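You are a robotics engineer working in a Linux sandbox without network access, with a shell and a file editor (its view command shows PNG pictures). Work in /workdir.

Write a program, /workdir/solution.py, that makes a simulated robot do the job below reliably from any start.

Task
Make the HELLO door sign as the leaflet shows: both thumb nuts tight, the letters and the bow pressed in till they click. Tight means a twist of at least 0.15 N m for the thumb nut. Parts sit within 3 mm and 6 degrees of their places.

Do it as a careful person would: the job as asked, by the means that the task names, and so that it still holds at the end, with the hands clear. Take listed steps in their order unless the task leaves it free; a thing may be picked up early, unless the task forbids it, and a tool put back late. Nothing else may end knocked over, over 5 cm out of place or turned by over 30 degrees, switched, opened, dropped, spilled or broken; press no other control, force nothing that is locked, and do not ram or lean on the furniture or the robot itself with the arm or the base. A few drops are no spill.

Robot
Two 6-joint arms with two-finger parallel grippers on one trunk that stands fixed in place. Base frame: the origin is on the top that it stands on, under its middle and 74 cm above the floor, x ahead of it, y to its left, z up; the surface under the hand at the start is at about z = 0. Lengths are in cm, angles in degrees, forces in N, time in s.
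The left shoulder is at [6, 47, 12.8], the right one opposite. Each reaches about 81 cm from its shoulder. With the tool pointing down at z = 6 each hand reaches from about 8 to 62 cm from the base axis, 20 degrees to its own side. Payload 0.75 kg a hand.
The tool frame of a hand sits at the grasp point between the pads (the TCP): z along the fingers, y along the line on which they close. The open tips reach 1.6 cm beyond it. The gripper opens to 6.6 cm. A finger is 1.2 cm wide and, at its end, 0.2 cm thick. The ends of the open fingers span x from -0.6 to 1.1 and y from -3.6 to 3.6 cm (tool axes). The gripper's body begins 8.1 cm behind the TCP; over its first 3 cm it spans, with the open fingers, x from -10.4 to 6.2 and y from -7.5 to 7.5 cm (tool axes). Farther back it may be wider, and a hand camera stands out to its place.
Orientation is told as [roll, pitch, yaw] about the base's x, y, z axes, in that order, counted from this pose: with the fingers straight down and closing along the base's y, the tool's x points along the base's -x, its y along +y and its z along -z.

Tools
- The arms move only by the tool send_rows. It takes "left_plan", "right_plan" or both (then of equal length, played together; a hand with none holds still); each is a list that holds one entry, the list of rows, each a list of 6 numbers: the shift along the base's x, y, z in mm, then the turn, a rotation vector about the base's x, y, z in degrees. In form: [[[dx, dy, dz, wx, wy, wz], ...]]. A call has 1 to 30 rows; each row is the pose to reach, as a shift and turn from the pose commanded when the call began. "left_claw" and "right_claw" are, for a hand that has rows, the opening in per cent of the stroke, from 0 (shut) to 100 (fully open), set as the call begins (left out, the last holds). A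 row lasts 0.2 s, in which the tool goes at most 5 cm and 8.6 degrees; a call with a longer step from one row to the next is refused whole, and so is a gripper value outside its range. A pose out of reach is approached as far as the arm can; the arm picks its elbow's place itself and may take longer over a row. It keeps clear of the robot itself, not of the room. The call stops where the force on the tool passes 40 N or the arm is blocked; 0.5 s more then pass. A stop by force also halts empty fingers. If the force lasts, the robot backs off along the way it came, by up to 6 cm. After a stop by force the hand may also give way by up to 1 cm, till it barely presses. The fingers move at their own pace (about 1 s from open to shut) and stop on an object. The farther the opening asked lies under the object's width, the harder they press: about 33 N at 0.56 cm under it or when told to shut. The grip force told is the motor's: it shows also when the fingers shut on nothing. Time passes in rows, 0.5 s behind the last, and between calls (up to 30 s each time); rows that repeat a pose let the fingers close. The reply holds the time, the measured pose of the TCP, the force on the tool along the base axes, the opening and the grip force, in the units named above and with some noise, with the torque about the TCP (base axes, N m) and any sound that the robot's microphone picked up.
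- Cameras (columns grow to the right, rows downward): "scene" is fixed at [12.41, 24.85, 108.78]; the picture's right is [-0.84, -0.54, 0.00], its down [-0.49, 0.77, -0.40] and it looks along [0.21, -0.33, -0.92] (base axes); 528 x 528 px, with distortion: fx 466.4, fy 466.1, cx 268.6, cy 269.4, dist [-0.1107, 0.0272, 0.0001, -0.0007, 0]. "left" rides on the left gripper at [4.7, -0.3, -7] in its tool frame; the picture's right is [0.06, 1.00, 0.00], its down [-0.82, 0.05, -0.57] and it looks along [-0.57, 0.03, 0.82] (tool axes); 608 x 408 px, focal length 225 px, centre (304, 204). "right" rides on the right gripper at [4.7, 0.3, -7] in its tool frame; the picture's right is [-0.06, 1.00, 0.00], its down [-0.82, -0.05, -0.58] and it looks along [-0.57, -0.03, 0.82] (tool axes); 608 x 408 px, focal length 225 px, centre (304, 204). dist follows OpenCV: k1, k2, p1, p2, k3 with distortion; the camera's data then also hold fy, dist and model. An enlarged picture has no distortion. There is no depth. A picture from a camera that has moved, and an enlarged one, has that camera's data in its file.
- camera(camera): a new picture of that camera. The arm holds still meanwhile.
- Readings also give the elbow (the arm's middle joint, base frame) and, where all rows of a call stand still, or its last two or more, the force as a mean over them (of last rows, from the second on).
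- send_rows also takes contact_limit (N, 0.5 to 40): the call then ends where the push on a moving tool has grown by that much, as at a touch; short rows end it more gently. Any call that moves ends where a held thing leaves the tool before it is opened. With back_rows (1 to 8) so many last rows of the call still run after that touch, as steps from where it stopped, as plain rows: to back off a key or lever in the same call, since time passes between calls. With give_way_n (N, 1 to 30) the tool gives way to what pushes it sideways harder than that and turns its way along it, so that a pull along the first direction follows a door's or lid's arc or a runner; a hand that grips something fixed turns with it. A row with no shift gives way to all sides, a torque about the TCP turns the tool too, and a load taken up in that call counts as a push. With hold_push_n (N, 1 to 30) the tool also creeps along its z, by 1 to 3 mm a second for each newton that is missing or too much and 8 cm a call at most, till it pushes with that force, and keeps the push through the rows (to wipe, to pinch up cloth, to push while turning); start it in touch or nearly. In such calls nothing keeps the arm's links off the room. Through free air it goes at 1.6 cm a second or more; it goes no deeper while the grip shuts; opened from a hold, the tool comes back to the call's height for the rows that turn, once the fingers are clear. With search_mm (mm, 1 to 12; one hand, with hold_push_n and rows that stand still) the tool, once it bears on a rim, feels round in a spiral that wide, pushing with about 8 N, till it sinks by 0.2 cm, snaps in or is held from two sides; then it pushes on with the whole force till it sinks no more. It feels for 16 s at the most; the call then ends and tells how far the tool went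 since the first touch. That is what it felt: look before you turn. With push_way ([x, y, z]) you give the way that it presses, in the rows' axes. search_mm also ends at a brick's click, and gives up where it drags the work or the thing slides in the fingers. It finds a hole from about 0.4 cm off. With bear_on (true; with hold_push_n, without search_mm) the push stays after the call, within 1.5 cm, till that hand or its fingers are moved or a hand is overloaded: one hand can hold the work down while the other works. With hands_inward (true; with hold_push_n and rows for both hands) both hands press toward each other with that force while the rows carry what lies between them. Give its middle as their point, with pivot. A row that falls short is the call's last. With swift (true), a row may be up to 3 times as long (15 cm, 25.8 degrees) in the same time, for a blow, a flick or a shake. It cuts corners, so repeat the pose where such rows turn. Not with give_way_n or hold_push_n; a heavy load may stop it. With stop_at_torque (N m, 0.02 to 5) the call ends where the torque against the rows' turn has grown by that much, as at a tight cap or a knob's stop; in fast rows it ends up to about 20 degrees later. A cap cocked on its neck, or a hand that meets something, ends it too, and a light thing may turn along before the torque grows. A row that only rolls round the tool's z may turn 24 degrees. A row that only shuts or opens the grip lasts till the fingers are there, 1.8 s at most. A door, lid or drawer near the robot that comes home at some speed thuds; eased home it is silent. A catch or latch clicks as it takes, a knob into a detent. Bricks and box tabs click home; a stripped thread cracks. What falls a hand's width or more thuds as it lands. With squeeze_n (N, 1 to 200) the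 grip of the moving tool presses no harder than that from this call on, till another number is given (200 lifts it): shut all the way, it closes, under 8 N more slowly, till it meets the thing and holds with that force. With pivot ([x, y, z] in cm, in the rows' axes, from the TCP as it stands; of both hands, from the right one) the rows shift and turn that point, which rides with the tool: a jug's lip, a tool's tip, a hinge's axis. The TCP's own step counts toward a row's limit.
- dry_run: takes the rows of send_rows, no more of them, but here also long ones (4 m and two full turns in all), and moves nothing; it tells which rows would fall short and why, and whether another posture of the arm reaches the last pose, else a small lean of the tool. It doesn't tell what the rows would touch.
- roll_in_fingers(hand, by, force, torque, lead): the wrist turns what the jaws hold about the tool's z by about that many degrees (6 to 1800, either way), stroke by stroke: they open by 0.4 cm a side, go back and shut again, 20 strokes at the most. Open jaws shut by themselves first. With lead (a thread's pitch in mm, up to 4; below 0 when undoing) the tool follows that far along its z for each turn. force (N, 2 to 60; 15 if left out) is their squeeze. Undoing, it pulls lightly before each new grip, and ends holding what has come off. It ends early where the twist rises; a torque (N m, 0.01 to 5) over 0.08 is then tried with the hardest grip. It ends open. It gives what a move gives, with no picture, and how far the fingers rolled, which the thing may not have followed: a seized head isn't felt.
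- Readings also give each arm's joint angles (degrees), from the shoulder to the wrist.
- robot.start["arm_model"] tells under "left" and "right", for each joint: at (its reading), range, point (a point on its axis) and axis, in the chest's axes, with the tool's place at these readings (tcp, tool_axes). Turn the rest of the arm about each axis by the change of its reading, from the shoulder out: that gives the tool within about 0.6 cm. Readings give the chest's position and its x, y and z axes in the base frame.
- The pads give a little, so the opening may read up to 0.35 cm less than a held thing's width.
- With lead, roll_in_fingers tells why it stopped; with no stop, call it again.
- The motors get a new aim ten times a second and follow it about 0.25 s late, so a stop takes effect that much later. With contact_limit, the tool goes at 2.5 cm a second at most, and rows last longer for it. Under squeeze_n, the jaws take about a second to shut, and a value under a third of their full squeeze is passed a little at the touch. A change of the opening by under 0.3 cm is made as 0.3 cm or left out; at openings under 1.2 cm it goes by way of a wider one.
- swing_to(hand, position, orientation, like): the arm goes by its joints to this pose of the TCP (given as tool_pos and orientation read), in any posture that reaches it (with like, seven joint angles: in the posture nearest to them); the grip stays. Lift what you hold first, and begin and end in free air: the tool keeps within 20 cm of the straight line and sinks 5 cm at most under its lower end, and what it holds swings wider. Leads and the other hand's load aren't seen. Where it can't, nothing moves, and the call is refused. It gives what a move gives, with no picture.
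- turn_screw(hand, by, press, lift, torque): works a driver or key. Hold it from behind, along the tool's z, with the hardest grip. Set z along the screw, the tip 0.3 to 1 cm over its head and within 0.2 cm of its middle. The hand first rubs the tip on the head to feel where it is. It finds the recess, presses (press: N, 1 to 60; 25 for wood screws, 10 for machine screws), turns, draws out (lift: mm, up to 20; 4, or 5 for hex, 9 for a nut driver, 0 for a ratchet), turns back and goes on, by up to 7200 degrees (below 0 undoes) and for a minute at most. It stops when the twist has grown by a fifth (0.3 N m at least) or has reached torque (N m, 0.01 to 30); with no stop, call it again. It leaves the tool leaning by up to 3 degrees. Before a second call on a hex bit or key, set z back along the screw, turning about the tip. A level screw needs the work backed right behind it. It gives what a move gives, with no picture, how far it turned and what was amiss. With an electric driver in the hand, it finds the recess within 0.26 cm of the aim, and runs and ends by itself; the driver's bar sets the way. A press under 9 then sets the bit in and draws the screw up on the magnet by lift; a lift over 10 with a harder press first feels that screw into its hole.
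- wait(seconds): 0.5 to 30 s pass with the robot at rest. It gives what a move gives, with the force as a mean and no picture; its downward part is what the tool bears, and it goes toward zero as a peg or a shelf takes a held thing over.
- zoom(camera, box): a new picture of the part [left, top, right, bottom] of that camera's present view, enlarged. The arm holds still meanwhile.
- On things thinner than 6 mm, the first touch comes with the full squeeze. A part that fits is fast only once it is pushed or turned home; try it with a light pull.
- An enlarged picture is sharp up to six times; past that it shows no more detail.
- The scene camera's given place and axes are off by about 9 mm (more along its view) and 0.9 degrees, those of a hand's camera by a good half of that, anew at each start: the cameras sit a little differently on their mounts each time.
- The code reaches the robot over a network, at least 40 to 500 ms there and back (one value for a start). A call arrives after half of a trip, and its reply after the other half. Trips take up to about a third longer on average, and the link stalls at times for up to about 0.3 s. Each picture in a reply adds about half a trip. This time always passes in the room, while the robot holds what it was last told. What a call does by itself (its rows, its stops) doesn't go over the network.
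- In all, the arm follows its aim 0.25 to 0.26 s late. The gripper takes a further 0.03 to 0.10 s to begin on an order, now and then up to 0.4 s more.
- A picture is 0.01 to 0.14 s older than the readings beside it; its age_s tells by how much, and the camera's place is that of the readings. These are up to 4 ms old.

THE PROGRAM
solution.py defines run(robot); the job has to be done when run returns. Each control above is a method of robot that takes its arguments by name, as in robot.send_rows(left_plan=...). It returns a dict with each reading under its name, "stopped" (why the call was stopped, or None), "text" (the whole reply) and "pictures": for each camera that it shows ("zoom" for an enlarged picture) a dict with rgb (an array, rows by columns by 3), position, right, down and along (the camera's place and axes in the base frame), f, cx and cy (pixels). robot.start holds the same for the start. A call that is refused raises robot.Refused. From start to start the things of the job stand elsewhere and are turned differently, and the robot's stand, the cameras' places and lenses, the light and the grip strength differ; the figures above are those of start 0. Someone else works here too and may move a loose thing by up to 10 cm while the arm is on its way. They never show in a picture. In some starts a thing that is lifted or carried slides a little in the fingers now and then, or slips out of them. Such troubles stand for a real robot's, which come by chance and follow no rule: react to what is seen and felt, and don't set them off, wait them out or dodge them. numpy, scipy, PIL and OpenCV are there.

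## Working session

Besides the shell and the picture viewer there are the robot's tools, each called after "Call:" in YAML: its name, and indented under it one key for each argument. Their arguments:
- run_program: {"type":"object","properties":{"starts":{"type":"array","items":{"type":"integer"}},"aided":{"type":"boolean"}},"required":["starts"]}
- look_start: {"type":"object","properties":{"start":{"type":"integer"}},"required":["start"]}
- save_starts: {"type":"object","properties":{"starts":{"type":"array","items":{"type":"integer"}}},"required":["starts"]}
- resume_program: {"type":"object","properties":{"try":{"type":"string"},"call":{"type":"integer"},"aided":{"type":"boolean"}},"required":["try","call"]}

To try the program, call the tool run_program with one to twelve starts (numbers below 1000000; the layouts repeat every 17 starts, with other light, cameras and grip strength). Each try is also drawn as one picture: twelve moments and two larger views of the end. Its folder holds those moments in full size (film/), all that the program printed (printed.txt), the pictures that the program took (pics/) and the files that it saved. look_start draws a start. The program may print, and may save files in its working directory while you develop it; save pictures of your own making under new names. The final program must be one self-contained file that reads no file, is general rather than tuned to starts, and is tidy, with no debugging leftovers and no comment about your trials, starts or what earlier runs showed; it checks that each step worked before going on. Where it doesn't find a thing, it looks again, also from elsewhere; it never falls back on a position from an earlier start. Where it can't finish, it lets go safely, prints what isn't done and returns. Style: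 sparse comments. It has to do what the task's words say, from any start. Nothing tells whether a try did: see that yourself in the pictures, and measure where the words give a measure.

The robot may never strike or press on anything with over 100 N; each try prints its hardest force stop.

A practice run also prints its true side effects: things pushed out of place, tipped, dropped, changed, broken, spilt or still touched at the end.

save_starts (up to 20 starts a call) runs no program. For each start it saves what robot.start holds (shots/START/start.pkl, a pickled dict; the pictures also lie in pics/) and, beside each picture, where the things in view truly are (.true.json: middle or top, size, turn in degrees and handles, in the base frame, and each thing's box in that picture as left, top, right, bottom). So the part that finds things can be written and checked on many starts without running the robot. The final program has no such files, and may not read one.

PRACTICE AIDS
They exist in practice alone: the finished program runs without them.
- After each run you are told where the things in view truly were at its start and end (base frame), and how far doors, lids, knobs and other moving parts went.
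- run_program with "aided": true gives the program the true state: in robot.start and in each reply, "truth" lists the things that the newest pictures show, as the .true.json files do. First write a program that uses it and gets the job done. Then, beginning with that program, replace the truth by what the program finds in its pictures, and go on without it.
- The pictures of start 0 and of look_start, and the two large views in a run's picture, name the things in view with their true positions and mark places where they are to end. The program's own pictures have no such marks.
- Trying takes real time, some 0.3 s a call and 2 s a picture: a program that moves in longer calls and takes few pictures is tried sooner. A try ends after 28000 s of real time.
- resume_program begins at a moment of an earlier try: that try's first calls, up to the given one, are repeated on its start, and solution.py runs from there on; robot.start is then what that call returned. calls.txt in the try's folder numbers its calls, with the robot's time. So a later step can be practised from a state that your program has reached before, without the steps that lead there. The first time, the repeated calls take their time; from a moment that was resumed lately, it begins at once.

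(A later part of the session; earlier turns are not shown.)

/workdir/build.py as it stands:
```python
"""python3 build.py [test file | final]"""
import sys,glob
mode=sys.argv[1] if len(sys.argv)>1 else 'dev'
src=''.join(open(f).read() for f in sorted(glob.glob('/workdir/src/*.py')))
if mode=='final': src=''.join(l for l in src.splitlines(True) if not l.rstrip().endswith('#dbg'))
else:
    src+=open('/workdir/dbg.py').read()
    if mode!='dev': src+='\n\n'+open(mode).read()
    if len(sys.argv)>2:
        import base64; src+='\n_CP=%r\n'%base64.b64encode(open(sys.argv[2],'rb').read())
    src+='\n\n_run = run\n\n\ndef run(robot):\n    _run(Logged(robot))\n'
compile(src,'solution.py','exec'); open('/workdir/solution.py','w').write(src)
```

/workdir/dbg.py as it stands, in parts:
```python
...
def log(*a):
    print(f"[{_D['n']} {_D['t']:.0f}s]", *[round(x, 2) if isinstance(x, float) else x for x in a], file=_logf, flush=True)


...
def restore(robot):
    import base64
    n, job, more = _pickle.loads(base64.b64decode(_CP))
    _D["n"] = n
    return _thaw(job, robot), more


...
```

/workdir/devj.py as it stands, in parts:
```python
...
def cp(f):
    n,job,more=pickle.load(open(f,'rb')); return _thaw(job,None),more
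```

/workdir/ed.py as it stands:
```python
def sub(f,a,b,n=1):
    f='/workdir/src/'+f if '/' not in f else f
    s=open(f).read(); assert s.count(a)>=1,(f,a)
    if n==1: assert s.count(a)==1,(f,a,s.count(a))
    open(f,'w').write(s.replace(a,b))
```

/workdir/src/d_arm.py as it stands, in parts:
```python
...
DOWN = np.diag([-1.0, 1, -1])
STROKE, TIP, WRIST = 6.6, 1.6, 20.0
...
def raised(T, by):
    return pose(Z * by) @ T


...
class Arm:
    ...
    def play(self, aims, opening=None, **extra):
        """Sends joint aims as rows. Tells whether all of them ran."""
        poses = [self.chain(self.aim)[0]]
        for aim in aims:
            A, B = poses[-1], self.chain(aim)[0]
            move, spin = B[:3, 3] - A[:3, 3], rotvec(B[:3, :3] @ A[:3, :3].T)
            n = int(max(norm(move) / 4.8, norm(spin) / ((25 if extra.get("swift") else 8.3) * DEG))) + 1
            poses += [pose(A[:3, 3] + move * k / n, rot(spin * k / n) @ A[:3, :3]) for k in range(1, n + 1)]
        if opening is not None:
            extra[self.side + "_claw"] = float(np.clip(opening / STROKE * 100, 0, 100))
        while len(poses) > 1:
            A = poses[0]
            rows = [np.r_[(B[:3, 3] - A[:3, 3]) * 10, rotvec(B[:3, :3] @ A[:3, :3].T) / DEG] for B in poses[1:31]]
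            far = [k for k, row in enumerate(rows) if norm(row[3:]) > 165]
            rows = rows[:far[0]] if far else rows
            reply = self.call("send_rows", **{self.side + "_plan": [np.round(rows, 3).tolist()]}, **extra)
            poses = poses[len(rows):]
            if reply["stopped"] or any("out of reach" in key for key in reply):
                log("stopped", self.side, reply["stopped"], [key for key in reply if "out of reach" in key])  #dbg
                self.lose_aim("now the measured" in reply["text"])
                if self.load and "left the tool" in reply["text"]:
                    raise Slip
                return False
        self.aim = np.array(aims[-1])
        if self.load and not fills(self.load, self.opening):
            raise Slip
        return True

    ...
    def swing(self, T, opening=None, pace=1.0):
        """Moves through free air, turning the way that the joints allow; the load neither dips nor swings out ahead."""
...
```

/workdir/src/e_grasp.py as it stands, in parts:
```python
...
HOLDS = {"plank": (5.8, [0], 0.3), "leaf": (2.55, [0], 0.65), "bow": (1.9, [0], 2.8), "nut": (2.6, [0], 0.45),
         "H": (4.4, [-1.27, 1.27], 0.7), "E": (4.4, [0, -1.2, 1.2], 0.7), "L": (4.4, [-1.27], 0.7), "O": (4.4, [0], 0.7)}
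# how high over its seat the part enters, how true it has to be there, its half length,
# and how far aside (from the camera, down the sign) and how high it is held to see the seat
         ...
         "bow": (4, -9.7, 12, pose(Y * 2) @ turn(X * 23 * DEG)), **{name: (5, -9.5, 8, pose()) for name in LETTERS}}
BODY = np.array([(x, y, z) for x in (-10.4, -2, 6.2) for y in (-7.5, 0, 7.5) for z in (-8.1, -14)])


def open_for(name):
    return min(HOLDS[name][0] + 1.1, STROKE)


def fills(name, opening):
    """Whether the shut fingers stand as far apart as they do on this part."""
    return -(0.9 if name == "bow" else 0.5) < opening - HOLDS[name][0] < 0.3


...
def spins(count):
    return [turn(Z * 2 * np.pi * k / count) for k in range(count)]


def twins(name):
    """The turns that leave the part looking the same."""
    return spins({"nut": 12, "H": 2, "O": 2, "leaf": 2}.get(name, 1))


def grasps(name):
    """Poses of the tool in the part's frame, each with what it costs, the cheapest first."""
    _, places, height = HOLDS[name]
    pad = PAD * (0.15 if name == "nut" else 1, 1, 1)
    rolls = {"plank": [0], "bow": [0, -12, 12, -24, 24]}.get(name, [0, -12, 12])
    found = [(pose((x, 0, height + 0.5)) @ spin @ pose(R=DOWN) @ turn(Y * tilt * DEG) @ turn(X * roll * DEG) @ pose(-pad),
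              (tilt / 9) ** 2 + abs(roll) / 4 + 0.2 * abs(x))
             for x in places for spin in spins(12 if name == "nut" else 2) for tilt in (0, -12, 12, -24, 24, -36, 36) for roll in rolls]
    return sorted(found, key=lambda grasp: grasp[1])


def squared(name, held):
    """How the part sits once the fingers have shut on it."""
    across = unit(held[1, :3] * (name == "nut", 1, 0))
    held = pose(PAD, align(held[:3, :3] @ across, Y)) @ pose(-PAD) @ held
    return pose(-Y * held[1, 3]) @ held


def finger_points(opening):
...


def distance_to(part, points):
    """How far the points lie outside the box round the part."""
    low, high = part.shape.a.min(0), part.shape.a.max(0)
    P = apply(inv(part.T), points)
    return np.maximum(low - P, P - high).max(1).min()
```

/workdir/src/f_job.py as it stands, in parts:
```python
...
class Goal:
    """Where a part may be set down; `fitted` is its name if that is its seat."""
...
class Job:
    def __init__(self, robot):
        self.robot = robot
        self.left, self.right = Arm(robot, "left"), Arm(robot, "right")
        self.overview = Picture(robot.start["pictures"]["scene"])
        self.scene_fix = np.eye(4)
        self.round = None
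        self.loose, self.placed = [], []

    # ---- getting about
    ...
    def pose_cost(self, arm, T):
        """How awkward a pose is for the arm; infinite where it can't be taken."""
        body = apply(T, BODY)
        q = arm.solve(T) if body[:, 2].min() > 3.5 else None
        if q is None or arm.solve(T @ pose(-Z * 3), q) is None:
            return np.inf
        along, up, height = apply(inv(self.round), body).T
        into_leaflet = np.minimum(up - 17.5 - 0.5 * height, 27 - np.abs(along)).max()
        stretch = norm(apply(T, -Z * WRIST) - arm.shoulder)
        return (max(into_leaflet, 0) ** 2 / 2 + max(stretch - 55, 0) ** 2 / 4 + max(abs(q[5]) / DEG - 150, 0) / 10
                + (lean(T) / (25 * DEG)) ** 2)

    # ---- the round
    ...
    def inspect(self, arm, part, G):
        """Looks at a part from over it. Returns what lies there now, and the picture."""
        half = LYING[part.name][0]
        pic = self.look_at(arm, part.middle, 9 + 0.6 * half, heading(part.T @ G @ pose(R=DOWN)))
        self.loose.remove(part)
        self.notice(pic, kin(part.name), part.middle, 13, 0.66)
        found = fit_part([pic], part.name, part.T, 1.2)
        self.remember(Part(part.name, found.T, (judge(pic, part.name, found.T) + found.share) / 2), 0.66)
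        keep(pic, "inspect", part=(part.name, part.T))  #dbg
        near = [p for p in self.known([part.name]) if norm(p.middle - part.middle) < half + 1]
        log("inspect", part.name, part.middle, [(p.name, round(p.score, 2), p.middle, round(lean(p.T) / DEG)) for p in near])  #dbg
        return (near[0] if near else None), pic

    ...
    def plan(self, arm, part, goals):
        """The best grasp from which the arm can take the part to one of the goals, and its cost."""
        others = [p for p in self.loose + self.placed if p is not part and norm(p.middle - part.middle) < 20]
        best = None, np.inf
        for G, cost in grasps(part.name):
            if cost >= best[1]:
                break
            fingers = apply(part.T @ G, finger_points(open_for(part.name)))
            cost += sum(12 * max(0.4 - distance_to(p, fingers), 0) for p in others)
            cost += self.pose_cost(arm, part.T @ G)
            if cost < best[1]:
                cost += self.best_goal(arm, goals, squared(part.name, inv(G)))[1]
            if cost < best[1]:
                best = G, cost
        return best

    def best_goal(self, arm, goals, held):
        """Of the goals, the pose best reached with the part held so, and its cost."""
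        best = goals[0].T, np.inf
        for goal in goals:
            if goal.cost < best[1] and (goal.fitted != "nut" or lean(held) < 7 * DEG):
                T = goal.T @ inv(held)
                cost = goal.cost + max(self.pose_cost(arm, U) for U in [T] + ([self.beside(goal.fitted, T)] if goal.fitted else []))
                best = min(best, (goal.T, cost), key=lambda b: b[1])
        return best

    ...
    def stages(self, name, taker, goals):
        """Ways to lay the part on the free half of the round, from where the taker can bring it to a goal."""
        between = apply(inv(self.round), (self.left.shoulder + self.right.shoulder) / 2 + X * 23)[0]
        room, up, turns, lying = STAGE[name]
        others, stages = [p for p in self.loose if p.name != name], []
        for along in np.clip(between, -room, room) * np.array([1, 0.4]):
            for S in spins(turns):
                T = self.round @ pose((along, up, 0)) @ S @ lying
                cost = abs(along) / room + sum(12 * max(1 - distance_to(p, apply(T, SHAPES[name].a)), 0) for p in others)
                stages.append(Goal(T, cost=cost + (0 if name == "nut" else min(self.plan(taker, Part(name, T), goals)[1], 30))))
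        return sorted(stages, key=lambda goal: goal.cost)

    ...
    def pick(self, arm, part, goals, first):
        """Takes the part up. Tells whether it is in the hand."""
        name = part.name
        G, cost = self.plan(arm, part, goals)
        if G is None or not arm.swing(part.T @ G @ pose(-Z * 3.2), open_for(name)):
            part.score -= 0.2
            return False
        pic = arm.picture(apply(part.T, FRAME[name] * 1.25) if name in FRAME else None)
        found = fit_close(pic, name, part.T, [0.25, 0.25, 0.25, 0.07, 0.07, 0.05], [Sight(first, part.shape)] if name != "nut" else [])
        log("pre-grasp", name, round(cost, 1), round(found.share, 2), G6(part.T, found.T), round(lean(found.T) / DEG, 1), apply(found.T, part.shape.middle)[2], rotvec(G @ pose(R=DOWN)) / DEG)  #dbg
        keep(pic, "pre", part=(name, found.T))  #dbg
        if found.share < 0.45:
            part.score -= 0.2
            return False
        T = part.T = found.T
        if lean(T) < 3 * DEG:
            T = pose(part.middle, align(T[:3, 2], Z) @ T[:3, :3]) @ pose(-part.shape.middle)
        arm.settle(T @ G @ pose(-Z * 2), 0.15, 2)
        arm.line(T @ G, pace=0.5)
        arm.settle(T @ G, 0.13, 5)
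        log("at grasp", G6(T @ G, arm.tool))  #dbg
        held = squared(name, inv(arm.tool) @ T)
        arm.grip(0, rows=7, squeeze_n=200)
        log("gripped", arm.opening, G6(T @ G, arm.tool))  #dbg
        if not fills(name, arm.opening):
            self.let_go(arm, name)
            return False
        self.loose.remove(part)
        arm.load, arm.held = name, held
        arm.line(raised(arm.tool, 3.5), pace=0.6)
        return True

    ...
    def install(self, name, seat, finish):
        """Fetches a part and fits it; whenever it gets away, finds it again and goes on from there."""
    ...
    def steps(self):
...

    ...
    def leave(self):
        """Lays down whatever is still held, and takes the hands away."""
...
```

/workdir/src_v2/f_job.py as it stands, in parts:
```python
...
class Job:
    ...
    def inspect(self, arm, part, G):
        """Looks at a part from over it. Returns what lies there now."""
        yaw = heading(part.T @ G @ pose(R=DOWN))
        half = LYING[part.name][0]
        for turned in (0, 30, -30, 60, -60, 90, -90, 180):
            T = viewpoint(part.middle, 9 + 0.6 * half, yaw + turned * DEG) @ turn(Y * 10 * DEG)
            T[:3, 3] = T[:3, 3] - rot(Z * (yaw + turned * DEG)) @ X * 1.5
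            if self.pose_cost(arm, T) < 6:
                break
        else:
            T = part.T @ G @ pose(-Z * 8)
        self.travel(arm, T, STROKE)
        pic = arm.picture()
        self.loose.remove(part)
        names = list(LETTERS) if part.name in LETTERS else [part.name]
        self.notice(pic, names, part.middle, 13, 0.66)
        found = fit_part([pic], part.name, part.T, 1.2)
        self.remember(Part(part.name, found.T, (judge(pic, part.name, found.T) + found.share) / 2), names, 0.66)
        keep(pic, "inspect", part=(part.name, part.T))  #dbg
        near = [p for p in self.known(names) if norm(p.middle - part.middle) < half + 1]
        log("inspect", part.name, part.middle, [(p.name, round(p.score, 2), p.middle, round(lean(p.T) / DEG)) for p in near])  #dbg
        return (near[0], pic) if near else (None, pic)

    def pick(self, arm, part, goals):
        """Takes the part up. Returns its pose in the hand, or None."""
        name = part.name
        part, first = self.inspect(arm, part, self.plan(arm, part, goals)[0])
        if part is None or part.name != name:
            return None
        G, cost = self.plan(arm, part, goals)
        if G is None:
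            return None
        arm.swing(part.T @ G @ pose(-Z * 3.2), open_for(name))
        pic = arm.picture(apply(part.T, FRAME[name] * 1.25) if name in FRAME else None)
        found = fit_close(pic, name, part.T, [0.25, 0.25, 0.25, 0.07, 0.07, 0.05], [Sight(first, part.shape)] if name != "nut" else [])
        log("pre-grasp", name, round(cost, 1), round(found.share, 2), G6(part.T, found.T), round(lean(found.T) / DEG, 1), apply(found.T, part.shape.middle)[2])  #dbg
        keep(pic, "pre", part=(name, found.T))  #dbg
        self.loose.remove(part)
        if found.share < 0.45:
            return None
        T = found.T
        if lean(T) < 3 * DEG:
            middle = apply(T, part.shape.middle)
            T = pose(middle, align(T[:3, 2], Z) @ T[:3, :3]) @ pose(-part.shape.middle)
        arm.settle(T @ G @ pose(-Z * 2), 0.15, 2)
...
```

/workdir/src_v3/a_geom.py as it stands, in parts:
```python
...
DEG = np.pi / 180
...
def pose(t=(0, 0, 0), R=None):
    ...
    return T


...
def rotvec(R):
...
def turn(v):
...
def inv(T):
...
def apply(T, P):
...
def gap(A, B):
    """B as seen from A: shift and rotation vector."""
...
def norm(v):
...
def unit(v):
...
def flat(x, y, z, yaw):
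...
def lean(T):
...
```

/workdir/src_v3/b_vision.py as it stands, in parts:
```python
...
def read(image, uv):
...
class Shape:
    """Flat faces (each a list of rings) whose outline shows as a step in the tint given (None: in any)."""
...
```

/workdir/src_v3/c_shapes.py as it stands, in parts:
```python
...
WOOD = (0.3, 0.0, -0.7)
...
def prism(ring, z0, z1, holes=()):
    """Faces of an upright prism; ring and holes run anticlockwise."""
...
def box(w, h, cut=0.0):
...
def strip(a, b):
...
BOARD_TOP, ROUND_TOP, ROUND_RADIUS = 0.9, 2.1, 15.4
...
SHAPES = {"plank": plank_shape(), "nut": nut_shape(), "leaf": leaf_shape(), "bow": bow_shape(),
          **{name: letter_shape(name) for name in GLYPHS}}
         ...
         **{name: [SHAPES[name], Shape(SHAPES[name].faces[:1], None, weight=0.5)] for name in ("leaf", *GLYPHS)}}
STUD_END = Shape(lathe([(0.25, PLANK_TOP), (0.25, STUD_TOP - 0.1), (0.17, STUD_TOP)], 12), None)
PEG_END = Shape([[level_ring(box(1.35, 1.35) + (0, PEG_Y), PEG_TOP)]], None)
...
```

```bash
cd /workdir && cp -r src src_v4 && cat > p1.py <<'E'
from ed import sub
# grasps
sub('e_grasp.py','''# how high over its seat the part enters''','''# a letter may also be taken by its sides, this far up, though only to lay it down again
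SIDEWAYS, LETTER_WIDTH = {"H": 0, "E": -1.75, "L": -1.68, "O": 0}, 3.6
# how high over its seat the part enters''')
sub('e_grasp.py','''BODY = np.array([(x, y, z) for x in (-10.4, -2, 6.2) for y in (-7.5, 0, 7.5) for z in (-8.1, -14)])
''','''BODY = np.array([(x, y, z) for x in (-10.4, -2, 6.2) for y in (-7.5, 0, 7.5) for z in (-8.1, -14)])
KNUCKLES = np.array([(0, y, -4) for y in (-4, 0, 4)])
''')
sub('e_grasp.py','''def fills(name, opening):
    """Whether the shut fingers stand as far apart as they do on this part."""
    return -(0.9 if name == "bow" else 0.5) < opening - HOLDS[name][0] < 0.3
''','''def sideways(name, held):
    return name in SIDEWAYS and abs(held[1, 0]) > 0.7


def fills(name, held, opening):
    """Whether the shut fingers stand as far apart as they do on this part."""
    width = LETTER_WIDTH if sideways(name, held) else HOLDS[name][0]
    return -(0.9 if name == "bow" else 0.5) < opening - width < 0.3


def suits(name, held):
    """Whether a part held so can be put into its seat."""
    return lean(held) < 7 * DEG if name == "nut" else not sideways(name, held)
''')
sub('e_grasp.py','''    found = [(pose((x, 0, height + 0.5)) @ spin @ pose(R=DOWN) @ turn(Y * tilt * DEG) @ turn(X * roll * DEG) @ pose(-pad),
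              (tilt / 9) ** 2 + abs(roll) / 4 + 0.2 * abs(x))
             for x in places for spin in spins(12 if name == "nut" else 2) for tilt in (0, -12, 12, -24, 24, -36, 36) for roll in rolls]
''','''    spots = [(pose(X * x), 0.2 * abs(x)) for x in places]
    if name in SIDEWAYS:
        spots.append((flat(0, SIDEWAYS[name], 0, np.pi / 2), 1))
    found = [(raised(spot, height + 0.5 + higher) @ spin @ pose(R=DOWN) @ turn(Y * tilt * DEG) @ turn(X * roll * DEG) @ pose(-pad),
              cost + 4 * higher + (tilt / 9) ** 2 + abs(roll) / 4)
             for spot, cost in spots for higher in (0, 0.4) for spin in spins(12 if name == "nut" else 2)
             for tilt in (0, -12, 12, -24, 24, -36, 36) for roll in rolls]
''')
sub('e_grasp.py','''    across = unit(held[1, :3] * (name == "nut", 1, 0))
''','''    across = unit(held[1, :3] * (X if sideways(name, held) else Y + X * (name == "nut")))
''')
sub('e_grasp.py','''def distance_to(part, points):
    """How far the points lie outside the box round the part."""
    low, high = part.shape.a.min(0), part.shape.a.max(0)
    P = apply(inv(part.T), points)
    return np.maximum(low - P, P - high).max(1).min()
''','''def crowding(things, points, room):
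    """The cost of the points having less than this room from the boxes round these (shape, pose) pairs."""
    cost = 0
    for shape, T in things:
        P = apply(inv(T), points)
        cost += 12 * max(room - np.maximum(shape.a.min(0) - P, P - shape.a.max(0)).max(1).min(), 0)
    return cost
''')
sub('d_arm.py','fills(self.load, self.opening)','fills(self.load, self.held, self.opening)')
sub('f_job.py','fills(name, arm.opening)','fills(name, held, arm.opening)')
sub('f_job.py','''        others = [p for p in self.loose + self.placed if p is not part and norm(p.middle - part.middle) < 20]
''','''        others = [(p.shape, p.T) for p in self.loose + self.placed if p is not part and norm(p.middle - part.middle) < 20]
        others.append((BOARD, self.round))
''')
sub('f_job.py','''            fingers = apply(part.T @ G, finger_points(open_for(part.name)))
            cost += sum(12 * max(0.4 - distance_to(p, fingers), 0) for p in others)
            cost += self.pose_cost(arm, part.T @ G)
''','''            T = part.T @ G
            cost += crowding(others, apply(T, finger_points(open_for(part.name))), 0.4)
            cost += sum(4 for U in self.failed if norm(gap(T, U) * (1, 1, 1, 8, 8, 8)) < 1)
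            if cost < best[1]:
                cost += self.pose_cost(arm, T)
''')
sub('f_job.py','''(goal.fitted != "nut" or lean(held) < 7 * DEG)''','''suits(goal.fitted, held)''')
sub('f_job.py','''others, stages = [p for p in self.loose if p.name != name], []''','''others, stages = [(p.shape, p.T) for p in self.loose if p.name != name], []''')
sub('f_job.py','''sum(12 * max(1 - distance_to(p, apply(T, SHAPES[name].a)), 0) for p in others)''','''crowding(others, apply(T, SHAPES[name].a), 1)''')
sub('f_job.py','''        self.loose, self.placed = [], []
''','''        self.loose, self.placed, self.failed = [], [], []
''')
sub('f_job.py','''        stretch = norm(apply(T, -Z * WRIST) - arm.shoulder)
        return (max(into_leaflet, 0) ** 2 / 2 + max(stretch - 55, 0) ** 2 / 4 + max(abs(q[5]) / DEG - 150, 0) / 10
                + (lean(T) / (25 * DEG)) ** 2)
''','''        from_foot = np.linalg.norm(apply(T, KNUCKLES) - np.r_[arm.shoulder[:2], 4], axis=1).min()
        stretch = norm(apply(T, -Z * WRIST) - arm.shoulder)
        return (max(into_leaflet, 0) ** 2 / 2 + 4 * max(16 - from_foot, 0) ** 2 + max(stretch - 55, 0) ** 2 / 4
                + max(abs(q[5]) / DEG - 150, 0) / 10 + (lean(T) / (25 * DEG)) ** 2)
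''')
sub('f_job.py','''        if G is None or not arm.swing(part.T @ G @ pose(-Z * 3.2), open_for(name)):
            part.score -= 0.2
            return False
''','''        if G is None:
            part.score -= 0.2
            return False
        self.failed.append(part.T @ G)
        if not arm.swing(part.T @ G @ pose(-Z * 3.2), open_for(name)):
            return False
''')
sub('f_job.py','''        self.loose.remove(part)
        arm.load, arm.held = name, held
''','''        self.loose.remove(part)
        self.failed.pop()
        arm.load, arm.held = name, held
''')
sub('c_shapes.py','''STUD_END = Shape(''','''BOARD = Shape(prism(box(94, 37) + (0, 0.5), -9, BOARD_TOP - ROUND_TOP - 0.3), WOOD)
STUD_END = Shape(''')
E
python3 p1.py && cat > g_t1.py <<'E'
from devj import *
import time
j,m=cp('runs/026_start10/cp_step6.pkl'); j.failed=[]
p=[p for p in j.loose if p.name=='L'][0]
d,more=pickle.load(open(sorted(glob.glob('runs/026_start10/k*inspect.pkl'))[-1],'rb')); p.T=more['part'][1]
name,seat,fin=j.steps()[6]
goals=[Goal(seat()@S,name) for S in twins(name)]
print(p.T.round(2))
for k in range(3):
    t=time.time(); G,c=j.plan(j.right,p,goals); print(c,time.time()-t, (rotvec(G@pose(R=DOWN))/DEG).round(0),G[:3,3].round(2)); 
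    T=p.T@G; print(' foot',np.linalg.norm(apply(T,KNUCKLES)-(6,-47,4),axis=1).min())
    t=time.time(); aims=j.stages('L',j.right,goals); G2,c=j.plan(j.right,p,aims); print('  staged',c,time.time()-t,(rotvec(G2@pose(R=DOWN))/DEG).round(0),G2[:3,3].round(2))
    j.failed+= [T,p.T@G2]
E
python3 g_t1.py
```

```text
[[ -0.26  -0.93  -0.26  19.03]
 [  0.96  -0.27  -0.   -37.47]
 [ -0.07  -0.25   0.96   0.33]
 [  0.     0.     0.     1.  ]]
43.78400106386235 0.31629443168640137 [12. 24. -3.] [-0.5  -0.23  2.04]
 foot 13.209323845738988
  staged 2.053034785410287 0.3583405017852783 [ -0.  -0. -90.] [-0.   -2.04  2.3 ]
47.78400106386235 0.2751932144165039 [12. 24. -3.] [-0.5  -0.23  2.04]
 foot 13.209323845738988
  staged 3.699280095697932 0.3144245147705078 [ 9. -9. 90.] [ 0.   -1.56  2.35]
50.99368149961457 0.25525975227355957 [ 54. -18. 167.] [-0.93 -0.23  2.28]
 foot 13.4724200639391
  staged 3.699280095697932 0.31075119972229004 [  9.   9. -90.] [-0.   -2.26  2.2 ]
```

```bash
cd /workdir && cat > x_resume.py <<'E'
def run(robot):
    job, more = restore(robot)
    job.failed = getattr(job, "failed", [])
    try:
        for name, seat, finish in job.steps()[len(job.placed):len(job.placed) + STEPS]:
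            job.install(name, seat, finish)
        print("done")
    except (Trouble, robot.Refused) as trouble:
        print(f"Stopped: {trouble}.")
    job.leave()
STEPS = 1
E
python3 build.py x_resume.py runs/026_start10/cp_step6.pkl; grep -n "checkpoint step6" runs/026_start10/log.txt; sed -n 405,411p runs/026_start10/calls.txt | cut -c1-120
```

```text
182:[408 893s] checkpoint step6
405 889.5 s send_rows
406 891.3 s send_rows
407 892.9 s send_rows
408 893.3 s zoom
409 895.1 s send_rows
410 900.4 s send_rows
411 903.0 s send_rows
```

Call:
resume_program:
  try: "026_start10"
  call: 408

```text
start 10: the program ran to its end; ended at 999 s after 53 calls; force stops 0; side effects: none; picture: runs/028_start10/film.png
truly, at the start (base frame, cm): sign plank middle [50.5, 20.5, 1.5], turned -90.0 degrees; leaf spray middle [39.5, 21.0, 1.7], turned -86.0 degrees; thumb nut middle [43.9, -29.4, 2.0], turned -34.0 degrees; thumb nut middle [36.3, -47.9, 2.0], turned -142.0 degrees; h-shaped letter middle [22.4, -29.1, 1.8], turned -23.0 degrees; e-shaped letter middle [42.1, -51.2, 1.8], turned -19.0 degrees; l-shaped letter middle [19.2, -37.3, 1.4], turned 105.0 degrees; l-shaped letter middle [26.3, -45.8, 1.8], turned 122.0 degrees; o-shaped letter middle [57.2, -34.0, 1.4], turned -72.0 degrees; yellow bow middle [26.0, 13.4, 2.6], turned 104.0 degrees; door round middle [38.4, -9.0, 2.5], turned -90.0 degrees; sign board middle [38.0, -9.0, 1.4], turned -90.0 degrees
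truly, at the end (base frame, cm): sign plank middle [35.4, -8.7, 2.7], turned -92.0 degrees; leaf spray middle [39.5, 21.0, 1.7], turned -86.0 degrees; thumb nut middle [35.0, -21.8, 4.4], turned -126.0 degrees; thumb nut middle [35.9, 4.4, 4.4], turned 160.0 degrees; h-shaped letter middle [35.7, -0.3, 3.7], turned -92.0 degrees; e-shaped letter middle [35.6, -4.5, 3.7], turned -92.0 degrees; l-shaped letter middle [35.3, -12.9, 3.7], turned -92.0 degrees; l-shaped letter middle [35.4, -8.7, 3.7], turned -92.0 degrees; o-shaped letter middle [57.3, -34.1, 1.4], turned -72.0 degrees; yellow bow middle [26.1, 13.4, 2.6], turned 104.0 degrees
done
```

```bash
cd /workdir && python3 build.py dev && cat > summ.py <<'E'
import sys,glob,re,collections
for d in sorted(glob.glob(f'runs/{sys.argv[1]}_start*'),key=lambda d:int(d.split('start')[1])):
    try: L=open(d+'/log.txt').read().split('\n')
    except FileNotFoundError: print(d,open(d+'/printed.txt').read().strip()[:100]); continue
    c=lambda s:sum(s in l for l in L)
    ent=[(l.split()[3],int(l.split()[4])) for l in L if ' ENTERED ' in l]
    print(d[5:],L[-2].split(']')[0]+']','slip',[l.split()[-1] for l in L if ' SLIP ' in l],'picks',c('gripped'),'insp',c('] inspect'),'staged',c('] staged'),'felt',c('] felt'),'retry',[e for e in ent if e[1]],'survey',c('survey'),'reach',c('out of reach, approached as far as the arm can:'),'fstop',c('force on the tool'),'thud',c('thud'),'|',open(d+'/printed.txt').read().strip()[:80])
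E
python3 summ.py 026
```

```text
026_start1 [607 1189s] slip [] picks 14 insp 14 staged 4 felt 3 retry [] survey 1 reach 0 fstop 0 thud 0 | The sign is made.
026_start3 [584 1196s] slip [] picks 13 insp 13 staged 3 felt 3 retry [('nut', 1)] survey 1 reach 0 fstop 0 thud 0 | The sign is made.
026_start4 [573 1171s] slip ['plank'] picks 13 insp 15 staged 2 felt 0 retry [] survey 1 reach 0 fstop 0 thud 0 | The sign is made.
026_start8 [614 1101s] slip [] picks 14 insp 14 staged 4 felt 0 retry [('nut', 1)] survey 1 reach 0 fstop 0 thud 0 | The sign is made.
026_start9 [601 1192s] slip ['L'] picks 14 insp 14 staged 4 felt 2 retry [('plank', 1), ('nut', 2)] survey 1 reach 0 fstop 0 thud 0 | The sign is made.
026_start10 [449 956s] slip [] picks 8 insp 18 staged 2 felt 2 retry [] survey 1 reach 10 fstop 0 thud 0 | Stopped: the L could not be picked up. Not fitted: L, O, leaf, bow
026_start11 [605 1221s] slip ['plank'] picks 15 insp 15 staged 4 felt 3 retry [('nut', 1)] survey 2 reach 0 fstop 2 thud 0 | The sign is made.
026_start12 [603 1224s] slip ['bow'] picks 16 insp 16 staged 5 felt 0 retry [] survey 1 reach 0 fstop 0 thud 0 | The sign is made.
026_start13 [561 1079s] slip [] picks 14 insp 14 staged 4 felt 3 retry [] survey 1 reach 0 fstop 0 thud 0 | The sign is made.
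026_start14 [618 1171s] slip [] picks 14 insp 14 staged 4 felt 5 retry [('L', 1)] survey 1 reach 0 fstop 0 thud 0 | The sign is made.
026_start15 [44 71s] slip [] picks 0 insp 10 staged 0 felt 0 retry [] survey 1 reach 0 fstop 0 thud 0 | Stopped: the plank could not be picked up. Not fitted: plank, nut, nut, H, E, L,
026_start16 [607 1179s] slip [] picks 14 insp 16 staged 4 felt 4 retry [] survey 1 reach 0 fstop 0 thud 0 | The sign is made.
```

Call:
run_program:
  starts: [27,32,28,17,19,22,23,24,18,20,21,25]

```text
start 27: the program ran to its end; ended at 1184 s after 589 calls; force stops 0; side effects: none; picture: runs/029_start27/film.png
truly, at the start (base frame, cm): sign plank middle [50.5, 20.5, 1.5], turned -90.0 degrees; leaf spray middle [39.5, 21.0, 1.7], turned -86.0 degrees; thumb nut middle [43.9, -29.4, 2.0], turned -34.0 degrees; thumb nut middle [36.3, -47.9, 2.0], turned -142.0 degrees; h-shaped letter middle [22.4, -29.1, 1.8], turned -23.0 degrees; e-shaped letter middle [42.1, -51.2, 1.8], turned -19.0 degrees; l-shaped letter middle [19.2, -37.3, 1.4], turned 105.0 degrees; l-shaped letter middle [26.3, -45.8, 1.8], turned 122.0 degrees; o-shaped letter middle [57.2, -34.0, 1.4], turned -72.0 degrees; yellow bow middle [26.0, 13.4, 2.6], turned 104.0 degrees; door round middle [38.4, -9.0, 2.5], turned -90.0 degrees; sign board middle [38.0, -9.0, 1.4], turned -90.0 degrees; door sign leaflet middle [69.0, -4.9, 13.3], turned -89.0 degrees
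truly, at the end (base frame, cm): sign plank middle [35.6, -9.3, 2.7], turned -92.0 degrees; leaf spray middle [46.1, -9.7, 2.9], turned 88.0 degrees; thumb nut middle [35.2, -22.4, 4.4], turned -124.0 degrees; thumb nut middle [36.0, 3.8, 4.4], turned 130.0 degrees; h-shaped letter middle [35.9, -0.9, 3.7], turned -92.0 degrees; e-shaped letter middle [35.8, -5.1, 3.7], turned -92.0 degrees; l-shaped letter middle [35.6, -9.3, 3.7], turned -91.0 degrees; l-shaped letter middle [35.5, -13.5, 3.7], turned -91.0 degrees; o-shaped letter middle [35.4, -17.7, 3.7], turned 88.0 degrees; yellow bow middle [44.9, -9.6, 4.2], turned -92.0 degrees
The sign is made.

start 32: the program ran to its end; ended at 1696 s after 842 calls; force stops 0; side effects: none; picture: runs/029_start32/film.png
truly, at the start (base frame, cm): sign plank middle [56.2, 27.5, 1.5], turned -179.0 degrees; leaf spray middle [34.5, 17.6, 1.7], turned -88.0 degrees; thumb nut middle [38.7, -47.0, 2.0], turned -81.0 degrees; thumb nut middle [20.8, -30.8, 2.0], turned 154.0 degrees; h-shaped letter middle [53.3, -47.4, 1.8], turned 132.0 degrees; e-shaped letter middle [43.1, -55.6, 1.6], turned 123.0 degrees; l-shaped letter middle [49.1, -38.4, 1.8], turned 103.0 degrees; l-shaped letter middle [38.9, -37.8, 1.8], turned 37.0 degrees; o-shaped letter middle [21.4, -43.4, 1.8], turned -122.0 degrees; yellow bow middle [20.8, 12.2, 2.5], turned -179.0 degrees; door round middle [38.4, -9.0, 2.5], turned -90.0 degrees; sign board middle [38.0, -9.0, 1.4], turned -90.0 degrees
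truly, at the end (base frame, cm): sign plank middle [35.3, -8.8, 2.7], turned -87.0 degrees; leaf spray middle [45.8, -8.4, 2.9], turned 93.0 degrees; thumb nut middle [35.8, -22.0, 4.4], turned 179.0 degrees; thumb nut middle [34.7, 4.2, 4.4], turned 72.0 degrees; h-shaped letter middle [35.0, -0.4, 3.7], turned 92.0 degrees; e-shaped letter middle [35.1, -4.6, 3.7], turned -88.0 degrees; l-shaped letter middle [35.3, -8.8, 3.7], turned -87.0 degrees; l-shaped letter middle [35.5, -13.0, 3.7], turned -87.0 degrees; o-shaped letter middle [35.7, -17.2, 3.7], turned 93.0 degrees; yellow bow middle [44.5, -8.5, 4.2], turned -88.0 degrees
The sign is made.

start 28: the program ran to its end; ended at 1346 s after 639 calls; force stops 0; side effects: none; picture: runs/029_start28/film.png
truly, at the start (base frame, cm): sign plank middle [50.5, 20.5, 1.5], turned -90.0 degrees; leaf spray middle [39.5, 21.0, 1.7], turned -86.0 degrees; thumb nut middle [36.0, -51.5, 2.0], turned -86.0 degrees; thumb nut middle [40.1, -56.3, 1.1], turned 117.0 degrees; h-shaped letter middle [26.2, -42.8, 1.8], turned 35.0 degrees; e-shaped letter middle [47.0, -57.2, 1.3], turned -174.0 degrees; l-shaped letter middle [54.6, -32.1, 1.8], turned 164.0 degrees; l-shaped letter middle [17.9, -28.3, 1.0], turned 109.0 degrees; o-shaped letter middle [54.0, -45.3, 1.8], turned 5.0 degrees; yellow bow middle [18.0, 17.7, 1.7], turned 3.0 degrees; door round middle [38.4, -9.0, 2.5], turned -90.0 degrees
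truly, at the end (base frame, cm): sign plank middle [35.1, -9.1, 2.7], turned -89.0 degrees; leaf spray middle [45.6, -8.8, 2.9], turned -89.0 degrees; thumb nut middle [35.4, -22.2, 4.4], turned 164.0 degrees; thumb nut middle [34.8, 4.0, 4.4], turned -81.0 degrees; h-shaped letter middle [35.0, -0.7, 3.7], turned -89.0 degrees; e-shaped letter middle [35.0, -4.9, 3.7], turned -89.0 degrees; l-shaped letter middle [35.2, -13.3, 3.7], turned -88.0 degrees; l-shaped letter middle [35.1, -9.1, 3.7], turned -88.0 degrees; o-shaped letter middle [35.3, -17.5, 3.7], turned -89.0 degrees; yellow bow middle [44.4, -8.9, 4.2], turned -89.0 degrees
The sign is made.

start 17: the program ran to its end; ended at 1198 s after 547 calls; force stops 0; side effects: none; picture: runs/029_start17/film.png
truly, at the start (base frame, cm): sign plank middle [50.5, 20.5, 1.5], turned -90.0 degrees; leaf spray middle [37.3, 24.5, 1.7], turned -52.0 degrees; thumb nut middle [40.2, -47.6, 2.0], turned 76.0 degrees; thumb nut middle [20.9, -35.0, 2.0], turned 80.0 degrees; h-shaped letter middle [55.4, -34.4, 1.8], turned 94.0 degrees; e-shaped letter middle [46.3, -49.0, 1.8], turned -136.0 degrees; l-shaped letter middle [59.0, -41.6, 0.9], turned -36.0 degrees; l-shaped letter middle [28.0, -45.6, 1.8], turned 47.0 degrees; o-shaped letter middle [50.2, -42.2, 1.8], turned 53.0 degrees; yellow bow middle [18.3, 12.4, 1.7], turned -173.0 degrees; door round middle [38.4, -9.0, 2.5], turned -90.0 degrees; sign board middle [38.0, -9.0, 1.4], turned -90.0 degrees
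truly, at the end (base frame, cm): sign plank middle [35.8, -8.9, 2.7], turned -89.0 degrees; leaf spray middle [46.2, -8.7, 2.9], turned 91.0 degrees; thumb nut middle [35.9, -22.0, 4.4], turned -37.0 degrees; thumb nut middle [35.5, 4.2, 4.4], turned 8.0 degrees; h-shaped letter middle [35.6, -0.5, 3.7], turned 91.0 degrees; e-shaped letter middle [35.7, -4.7, 3.7], turned -88.0 degrees; l-shaped letter middle [35.8, -8.9, 3.7], turned -89.0 degrees; l-shaped letter middle [35.8, -13.1, 3.7], turned -89.0 degrees; o-shaped letter middle [35.9, -17.3, 3.7], turned -89.0 degrees; yellow bow middle [45.0, -8.8, 4.2], turned -89.0 degrees
The sign is made.

start 19: the program ran to its end; ended at 1388 s after 635 calls; force stops 0; side effects: none; picture: runs/029_start19/film.png
truly, at the start (base frame, cm): sign plank middle [50.5, 20.5, 1.5], turned -90.0 degrees; leaf spray middle [39.5, 21.0, 1.7], turned -86.0 degrees; thumb nut middle [36.0, -34.4, 2.0], turned -151.0 degrees; thumb nut middle [32.8, -42.9, 2.0], turned 10.0 degrees; h-shaped letter middle [28.2, -49.3, 1.8], turned -95.0 degrees; e-shaped letter middle [37.3, -27.8, 1.8], turned 96.0 degrees; l-shaped letter middle [50.7, -51.9, 1.8], turned -113.0 degrees; l-shaped letter middle [18.1, -42.1, 0.9], turned -168.0 degrees; o-shaped letter middle [42.0, -41.6, 1.8], turned 52.0 degrees; yellow bow middle [24.7, 22.6, 2.2], turned 178.0 degrees; door round middle [38.4, -9.0, 2.5], turned -90.0 degrees; sign board middle [38.0, -9.0, 1.4], turned -90.0 degrees
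truly, at the end (base frame, cm): sign plank middle [35.8, -9.3, 2.7], turned -90.0 degrees; leaf spray middle [46.3, -9.3, 2.9], turned 90.0 degrees; thumb nut middle [35.8, 3.9, 4.4], turned 54.0 degrees; thumb nut middle [35.7, -22.3, 4.4], turned -95.0 degrees; h-shaped letter middle [35.7, -0.9, 3.7], turned -90.0 degrees; e-shaped letter middle [35.8, -5.1, 3.7], turned -90.0 degrees; l-shaped letter middle [35.8, -9.3, 3.7], turned -90.0 degrees; l-shaped letter middle [35.8, -13.5, 3.7], turned -90.0 degrees; o-shaped letter middle [35.8, -17.7, 3.7], turned -91.0 degrees; yellow bow middle [45.0, -9.3, 4.2], turned -90.0 degrees
The sign is made.

start 22: the program ran to its end; ended at 1011 s after 529 calls; force stops 0; side effects: none; picture: runs/029_start22/film.png
truly, at the start (base frame, cm): sign plank middle [50.5, 20.5, 1.5], turned -90.0 degrees; leaf spray middle [39.4, 25.6, 1.7], turned -86.0 degrees; thumb nut middle [56.8, -39.4, 1.1], turned -167.0 degrees; thumb nut middle [48.4, -46.0, 2.0], turned -66.0 degrees; h-shaped letter middle [51.0, -35.8, 1.8], turned 49.0 degrees; e-shaped letter middle [37.0, -42.6, 1.8], turned -153.0 degrees; l-shaped letter middle [25.7, -48.6, 1.8], turned -58.0 degrees; l-shaped letter middle [20.3, -30.2, 1.8], turned 94.0 degrees; o-shaped letter middle [22.2, -38.6, 1.8], turned -20.0 degrees; yellow bow middle [24.7, 14.9, 2.6], turned 73.0 degrees; door round middle [38.4, -9.0, 2.5], turned -90.0 degrees; sign board middle [38.0, -9.0, 1.4], turned -90.0 degrees; door sign leaflet middle [68.4, -15.0, 13.3], turned -88.0 degrees
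truly, at the end (base frame, cm): sign plank middle [35.7, -9.1, 2.7], turned -89.0 degrees; leaf spray middle [46.2, -8.9, 2.9], turned 91.0 degrees; thumb nut middle [35.5, 4.1, 4.4], turned 86.0 degrees; thumb nut middle [35.8, -22.1, 4.4], turned -158.0 degrees; h-shaped letter middle [35.6, -0.7, 3.7], turned 91.0 degrees; e-shaped letter middle [35.7, -4.9, 3.7], turned -90.0 degrees; l-shaped letter middle [35.8, -13.3, 3.7], turned -89.0 degrees; l-shaped letter middle [35.7, -9.1, 3.7], turned -90.0 degrees; o-shaped letter middle [35.8, -17.5, 3.7], turned 91.0 degrees; yellow bow middle [44.9, -8.9, 4.2], turned -90.0 degrees
The sign is made.

start 23: the program ran to its end; ended at 1308 s after 650 calls; force stops 0; side effects: none; picture: runs/029_start23/film.png
truly, at the start (base frame, cm): sign plank middle [56.5, 28.2, 1.3], turned -94.0 degrees; leaf spray middle [41.9, 17.4, 1.7], turned 91.0 degrees; thumb nut middle [25.6, -46.7, 2.0], turned -98.0 degrees; thumb nut middle [47.6, -52.4, 2.0], turned -175.0 degrees; h-shaped letter middle [18.2, -31.3, 1.3], turned -125.0 degrees; e-shaped letter middle [56.3, -28.6, 1.6], turned 30.0 degrees; l-shaped letter middle [47.0, -31.1, 1.8], turned 55.0 degrees; l-shaped letter middle [40.1, -51.2, 1.8], turned 71.0 degrees; o-shaped letter middle [50.1, -41.4, 1.8], turned 58.0 degrees; yellow bow middle [20.5, 13.6, 1.6], turned 52.0 degrees
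truly, at the end (base frame, cm): sign plank middle [35.3, -8.9, 2.7], turned -91.0 degrees; leaf spray middle [45.9, -9.0, 2.9], turned -90.0 degrees; thumb nut middle [35.2, -22.1, 4.4], turned 158.0 degrees; thumb nut middle [35.4, 4.1, 4.4], turned 113.0 degrees; h-shaped letter middle [35.4, -0.5, 3.7], turned -91.0 degrees; e-shaped letter middle [35.4, -4.7, 3.7], turned -91.0 degrees; l-shaped letter middle [35.3, -13.1, 3.7], turned -91.0 degrees; l-shaped letter middle [35.3, -8.9, 3.7], turned -91.0 degrees; o-shaped letter middle [35.2, -17.3, 3.7], turned -91.0 degrees; yellow bow middle [44.6, -9.0, 4.2], turned -91.0 degrees
The sign is made.

start 24: the program ran to its end; ended at 1141 s after 572 calls; force stops 0; side effects: none; picture: runs/029_start24/film.png
truly, at the start (base frame, cm): sign plank middle [50.5, 28.2, 1.5], turned -91.0 degrees; leaf spray middle [36.5, 18.0, 1.7], turned 77.0 degrees; thumb nut middle [40.7, -40.1, 2.0], turned 176.0 degrees; thumb nut middle [19.2, -33.4, 1.1], turned -118.0 degrees; h-shaped letter middle [30.2, -46.2, 1.8], turned 97.0 degrees; e-shaped letter middle [37.5, -32.5, 1.8], turned -98.0 degrees; l-shaped letter middle [30.8, -30.3, 1.8], turned -48.0 degrees; l-shaped letter middle [54.1, -46.6, 1.8], turned 121.0 degrees; o-shaped letter middle [35.6, -39.3, 1.8], turned 85.0 degrees; yellow bow middle [19.9, 17.0, 1.6], turned 59.0 degrees; door round middle [38.4, -9.0, 2.5], turned -90.0 degrees; sign board middle [38.0, -9.0, 1.4], turned -90.0 degrees; door sign leaflet middle [67.8, -12.1, 13.3], turned -90.0 degrees
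truly, at the end (base frame, cm): sign plank middle [35.3, -8.8, 2.7], turned -90.0 degrees; leaf spray middle [45.7, -8.8, 2.9], turned 90.0 degrees; thumb nut middle [35.3, -22.0, 4.4], turned 80.0 degrees; thumb nut middle [35.2, 4.2, 4.4], turned -153.0 degrees; h-shaped letter middle [35.3, -0.4, 3.7], turned -90.0 degrees; e-shaped letter middle [35.3, -4.6, 3.7], turned -90.0 degrees; l-shaped letter middle [35.3, -8.8, 3.7], turned -89.0 degrees; l-shaped letter middle [35.3, -13.0, 3.7], turned -90.0 degrees; o-shaped letter middle [35.4, -17.2, 3.7], turned -90.0 degrees; yellow bow middle [44.5, -8.8, 4.2], turned -90.0 degrees
The sign is made.

start 18: the program ran to its end; ended at 1172 s after 567 calls; force stops 0; side effects: none; picture: runs/029_start18/film.png
truly, at the start (base frame, cm): sign plank middle [50.5, 20.5, 1.5], turned -90.0 degrees; leaf spray middle [39.5, 21.0, 1.7], turned -86.0 degrees; thumb nut middle [28.2, -49.5, 2.0], turned 70.0 degrees; thumb nut middle [53.3, -35.9, 2.0], turned 112.0 degrees; h-shaped letter middle [51.4, -30.5, 1.8], turned 100.0 degrees; e-shaped letter middle [52.8, -46.5, 1.8], turned 135.0 degrees; l-shaped letter middle [43.9, -34.1, 1.8], turned -113.0 degrees; l-shaped letter middle [25.6, -33.1, 1.8], turned 68.0 degrees; o-shaped letter middle [49.1, -55.6, 1.6], turned 78.0 degrees; yellow bow middle [31.8, 16.2, 2.2], turned 89.0 degrees; door round middle [38.4, -9.0, 2.5], turned -90.0 degrees; sign board middle [38.0, -9.0, 1.4], turned -90.0 degrees
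truly, at the end (base frame, cm): sign plank middle [35.1, -9.1, 2.7], turned -88.0 degrees; leaf spray middle [45.6, -8.8, 2.9], turned 91.0 degrees; thumb nut middle [35.4, -22.2, 4.4], turned -20.0 degrees; thumb nut middle [34.8, 4.0, 4.4], turned -5.0 degrees; h-shaped letter middle [34.8, -0.7, 3.7], turned 92.0 degrees; e-shaped letter middle [35.0, -4.9, 3.7], turned -89.0 degrees; l-shaped letter middle [35.2, -13.3, 3.7], turned -88.0 degrees; l-shaped letter middle [35.1, -9.1, 3.7], turned -88.0 degrees; o-shaped letter middle [35.3, -17.5, 3.7], turned -87.0 degrees; yellow bow middle [44.4, -8.9, 4.2], turned -89.0 degrees
The sign is made.

start 20: the program ran to its end; ended at 1244 s after 579 calls; force stops 0; side effects: none; picture: runs/029_start20/film.png
truly, at the start (base frame, cm): sign plank middle [50.5, 20.5, 1.5], turned -90.0 degrees; leaf spray middle [37.9, 25.5, 1.7], turned 80.0 degrees; thumb nut middle [26.0, -44.8, 2.0], turned -132.0 degrees; thumb nut middle [46.6, -54.3, 2.0], turned -168.0 degrees; h-shaped letter middle [56.2, -35.4, 1.6], turned -76.0 degrees; e-shaped letter middle [34.6, -34.1, 1.8], turned -116.0 degrees; l-shaped letter middle [36.2, -54.0, 1.8], turned -28.0 degrees; l-shaped letter middle [45.4, -44.1, 1.8], turned 90.0 degrees; o-shaped letter middle [25.8, -28.8, 1.8], turned 104.0 degrees; yellow bow middle [23.1, 13.0, 2.2], turned -28.0 degrees; door round middle [38.4, -9.0, 2.5], turned -90.0 degrees; sign board middle [38.0, -9.0, 1.4], turned -90.0 degrees
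truly, at the end (base frame, cm): sign plank middle [35.4, -8.7, 2.7], turned -91.0 degrees; leaf spray middle [45.8, -9.0, 2.9], turned -91.0 degrees; thumb nut middle [35.6, 4.3, 4.4], turned -169.0 degrees; thumb nut middle [35.0, -21.9, 4.4], turned 98.0 degrees; h-shaped letter middle [35.5, -0.3, 3.7], turned -91.0 degrees; e-shaped letter middle [35.5, -4.5, 3.7], turned -91.0 degrees; l-shaped letter middle [35.3, -12.9, 3.7], turned -91.0 degrees; l-shaped letter middle [35.4, -8.7, 3.7], turned -92.0 degrees; o-shaped letter middle [35.2, -17.1, 3.7], turned -91.0 degrees; yellow bow middle [44.6, -9.0, 4.2], turned -91.0 degrees
The sign is made.

start 21: the program ran to its end; ended at 1250 s after 587 calls; force stops 0; side effects: none; picture: runs/029_start21/film.png
truly, at the start (base frame, cm): sign plank middle [49.3, 21.6, 1.5], turned 93.0 degrees; leaf spray middle [36.0, 12.9, 1.7], turned -51.0 degrees; thumb nut middle [52.4, -35.5, 2.0], turned 153.0 degrees; thumb nut middle [35.2, -35.5, 2.0], turned -178.0 degrees; h-shaped letter middle [35.9, -55.6, 1.8], turned -42.0 degrees; e-shaped letter middle [23.4, -36.3, 1.8], turned 179.0 degrees; l-shaped letter middle [40.6, -38.9, 1.8], turned -154.0 degrees; l-shaped letter middle [53.8, -55.3, 1.8], turned 169.0 degrees; o-shaped letter middle [27.9, -55.4, 1.8], turned 6.0 degrees; yellow bow middle [19.8, 11.9, 2.5], turned 178.0 degrees; door round middle [38.4, -14.0, 2.5], turned -90.0 degrees
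truly, at the end (base frame, cm): sign plank middle [35.2, -13.8, 2.7], turned -90.0 degrees; leaf spray middle [45.7, -13.8, 2.9], turned -90.0 degrees; thumb nut middle [35.3, -27.0, 4.4], turned 59.0 degrees; thumb nut middle [35.2, -0.8, 4.4], turned 8.0 degrees; h-shaped letter middle [35.3, -5.4, 3.7], turned 90.0 degrees; e-shaped letter middle [35.2, -9.6, 3.7], turned -90.0 degrees; l-shaped letter middle [35.2, -18.0, 3.7], turned -90.0 degrees; l-shaped letter middle [35.2, -13.8, 3.7], turned -90.0 degrees; o-shaped letter middle [35.2, -22.2, 3.7], turned -90.0 degrees; yellow bow middle [44.5, -13.8, 4.2], turned -90.0 degrees; door round middle [38.1, -13.8, 2.5], turned -90.0 degrees; sign board middle [38.0, -14.0, 1.4], turned -90.0 degrees
The sign is made.

start 25: the program ran to its end; ended at 1312 s after 696 calls; force stops 0; side effects: none; picture: runs/029_start25/film.png
truly, at the start (base frame, cm): sign plank middle [55.2, 29.2, 1.5], turned 75.0 degrees; leaf spray middle [38.6, 21.1, 1.7], turned -86.0 degrees; thumb nut middle [41.3, -53.4, 2.0], turned 92.0 degrees; thumb nut middle [31.6, -41.6, 2.0], turned 149.0 degrees; h-shaped letter middle [53.4, -48.1, 1.8], turned -12.0 degrees; e-shaped letter middle [34.8, -49.9, 1.8], turned -64.0 degrees; l-shaped letter middle [21.0, -29.2, 1.8], turned -166.0 degrees; l-shaped letter middle [49.9, -38.5, 1.8], turned -179.0 degrees; o-shaped letter middle [23.4, -41.6, 1.8], turned 150.0 degrees; yellow bow middle [19.4, 17.3, 2.5], turned -12.0 degrees
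truly, at the end (base frame, cm): sign plank middle [35.6, -9.6, 2.7], turned -87.0 degrees; leaf spray middle [46.1, -9.0, 2.9], turned 93.0 degrees; thumb nut middle [34.9, 3.6, 4.4], turned 25.0 degrees; thumb nut middle [36.3, -22.6, 4.4], turned 63.0 degrees; h-shaped letter middle [35.2, -1.2, 3.7], turned 93.0 degrees; e-shaped letter middle [35.4, -5.4, 3.7], turned -87.0 degrees; l-shaped letter middle [35.8, -13.8, 3.7], turned -87.0 degrees; l-shaped letter middle [35.6, -9.6, 3.7], turned -87.0 degrees; o-shaped letter middle [36.0, -18.0, 3.7], turned -86.0 degrees; yellow bow middle [44.9, -9.0, 4.2], turned -87.0 degrees; door round middle [38.5, -9.4, 2.5], turned -87.0 degrees; sign board middle [38.1, -9.1, 1.4], turned -90.0 degrees
The sign is made.
```

```bash
cd /workdir && cp solution.py good_029.py && python3 summ.py 029
```

```text
029_start17 [546 1193s] slip [] picks 14 insp 16 staged 4 felt 4 retry [] survey 1 reach 0 fstop 0 thud 0 | The sign is made.
029_start18 [566 1167s] slip [] picks 14 insp 14 staged 4 felt 0 retry [] survey 1 reach 0 fstop 0 thud 0 | The sign is made.
029_start19 [633 1381s] slip ['plank'] picks 15 insp 17 staged 5 felt 1 retry [] survey 1 reach 0 fstop 0 thud 0 | The sign is made.
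029_start20 [578 1239s] slip [] picks 14 insp 14 staged 4 felt 1 retry [] survey 1 reach 0 fstop 0 thud 0 | The sign is made.
029_start21 [586 1245s] slip [] picks 12 insp 12 staged 2 felt 4 retry [('plank', 1), ('nut', 1)] survey 1 reach 0 fstop 0 thud 0 | The sign is made.
029_start22 [527 1005s] slip [] picks 13 insp 14 staged 3 felt 2 retry [] survey 1 reach 0 fstop 0 thud 0 | The sign is made.
029_start23 [649 1303s] slip [] picks 16 insp 16 staged 5 felt 1 retry [] survey 1 reach 0 fstop 0 thud 0 | The sign is made.
029_start24 [570 1134s] slip [] picks 14 insp 14 staged 4 felt 2 retry [] survey 1 reach 0 fstop 0 thud 0 | The sign is made.
029_start25 [695 1307s] slip ['nut'] picks 14 insp 14 staged 4 felt 1 retry [('nut', 1)] survey 1 reach 0 fstop 0 thud 0 | The sign is made.
029_start27 [588 1179s] slip [] picks 15 insp 15 staged 5 felt 2 retry [] survey 1 reach 0 fstop 0 thud 0 | The sign is made.
029_start28 [638 1341s] slip [] picks 16 insp 18 staged 6 felt 0 retry [] survey 1 reach 0 fstop 0 thud 0 | The sign is made.
029_start32 [841 1691s] slip [] picks 22 insp 23 staged 9 felt 7 retry [] survey 1 reach 20 fstop 0 thud 0 | The sign is made.
```

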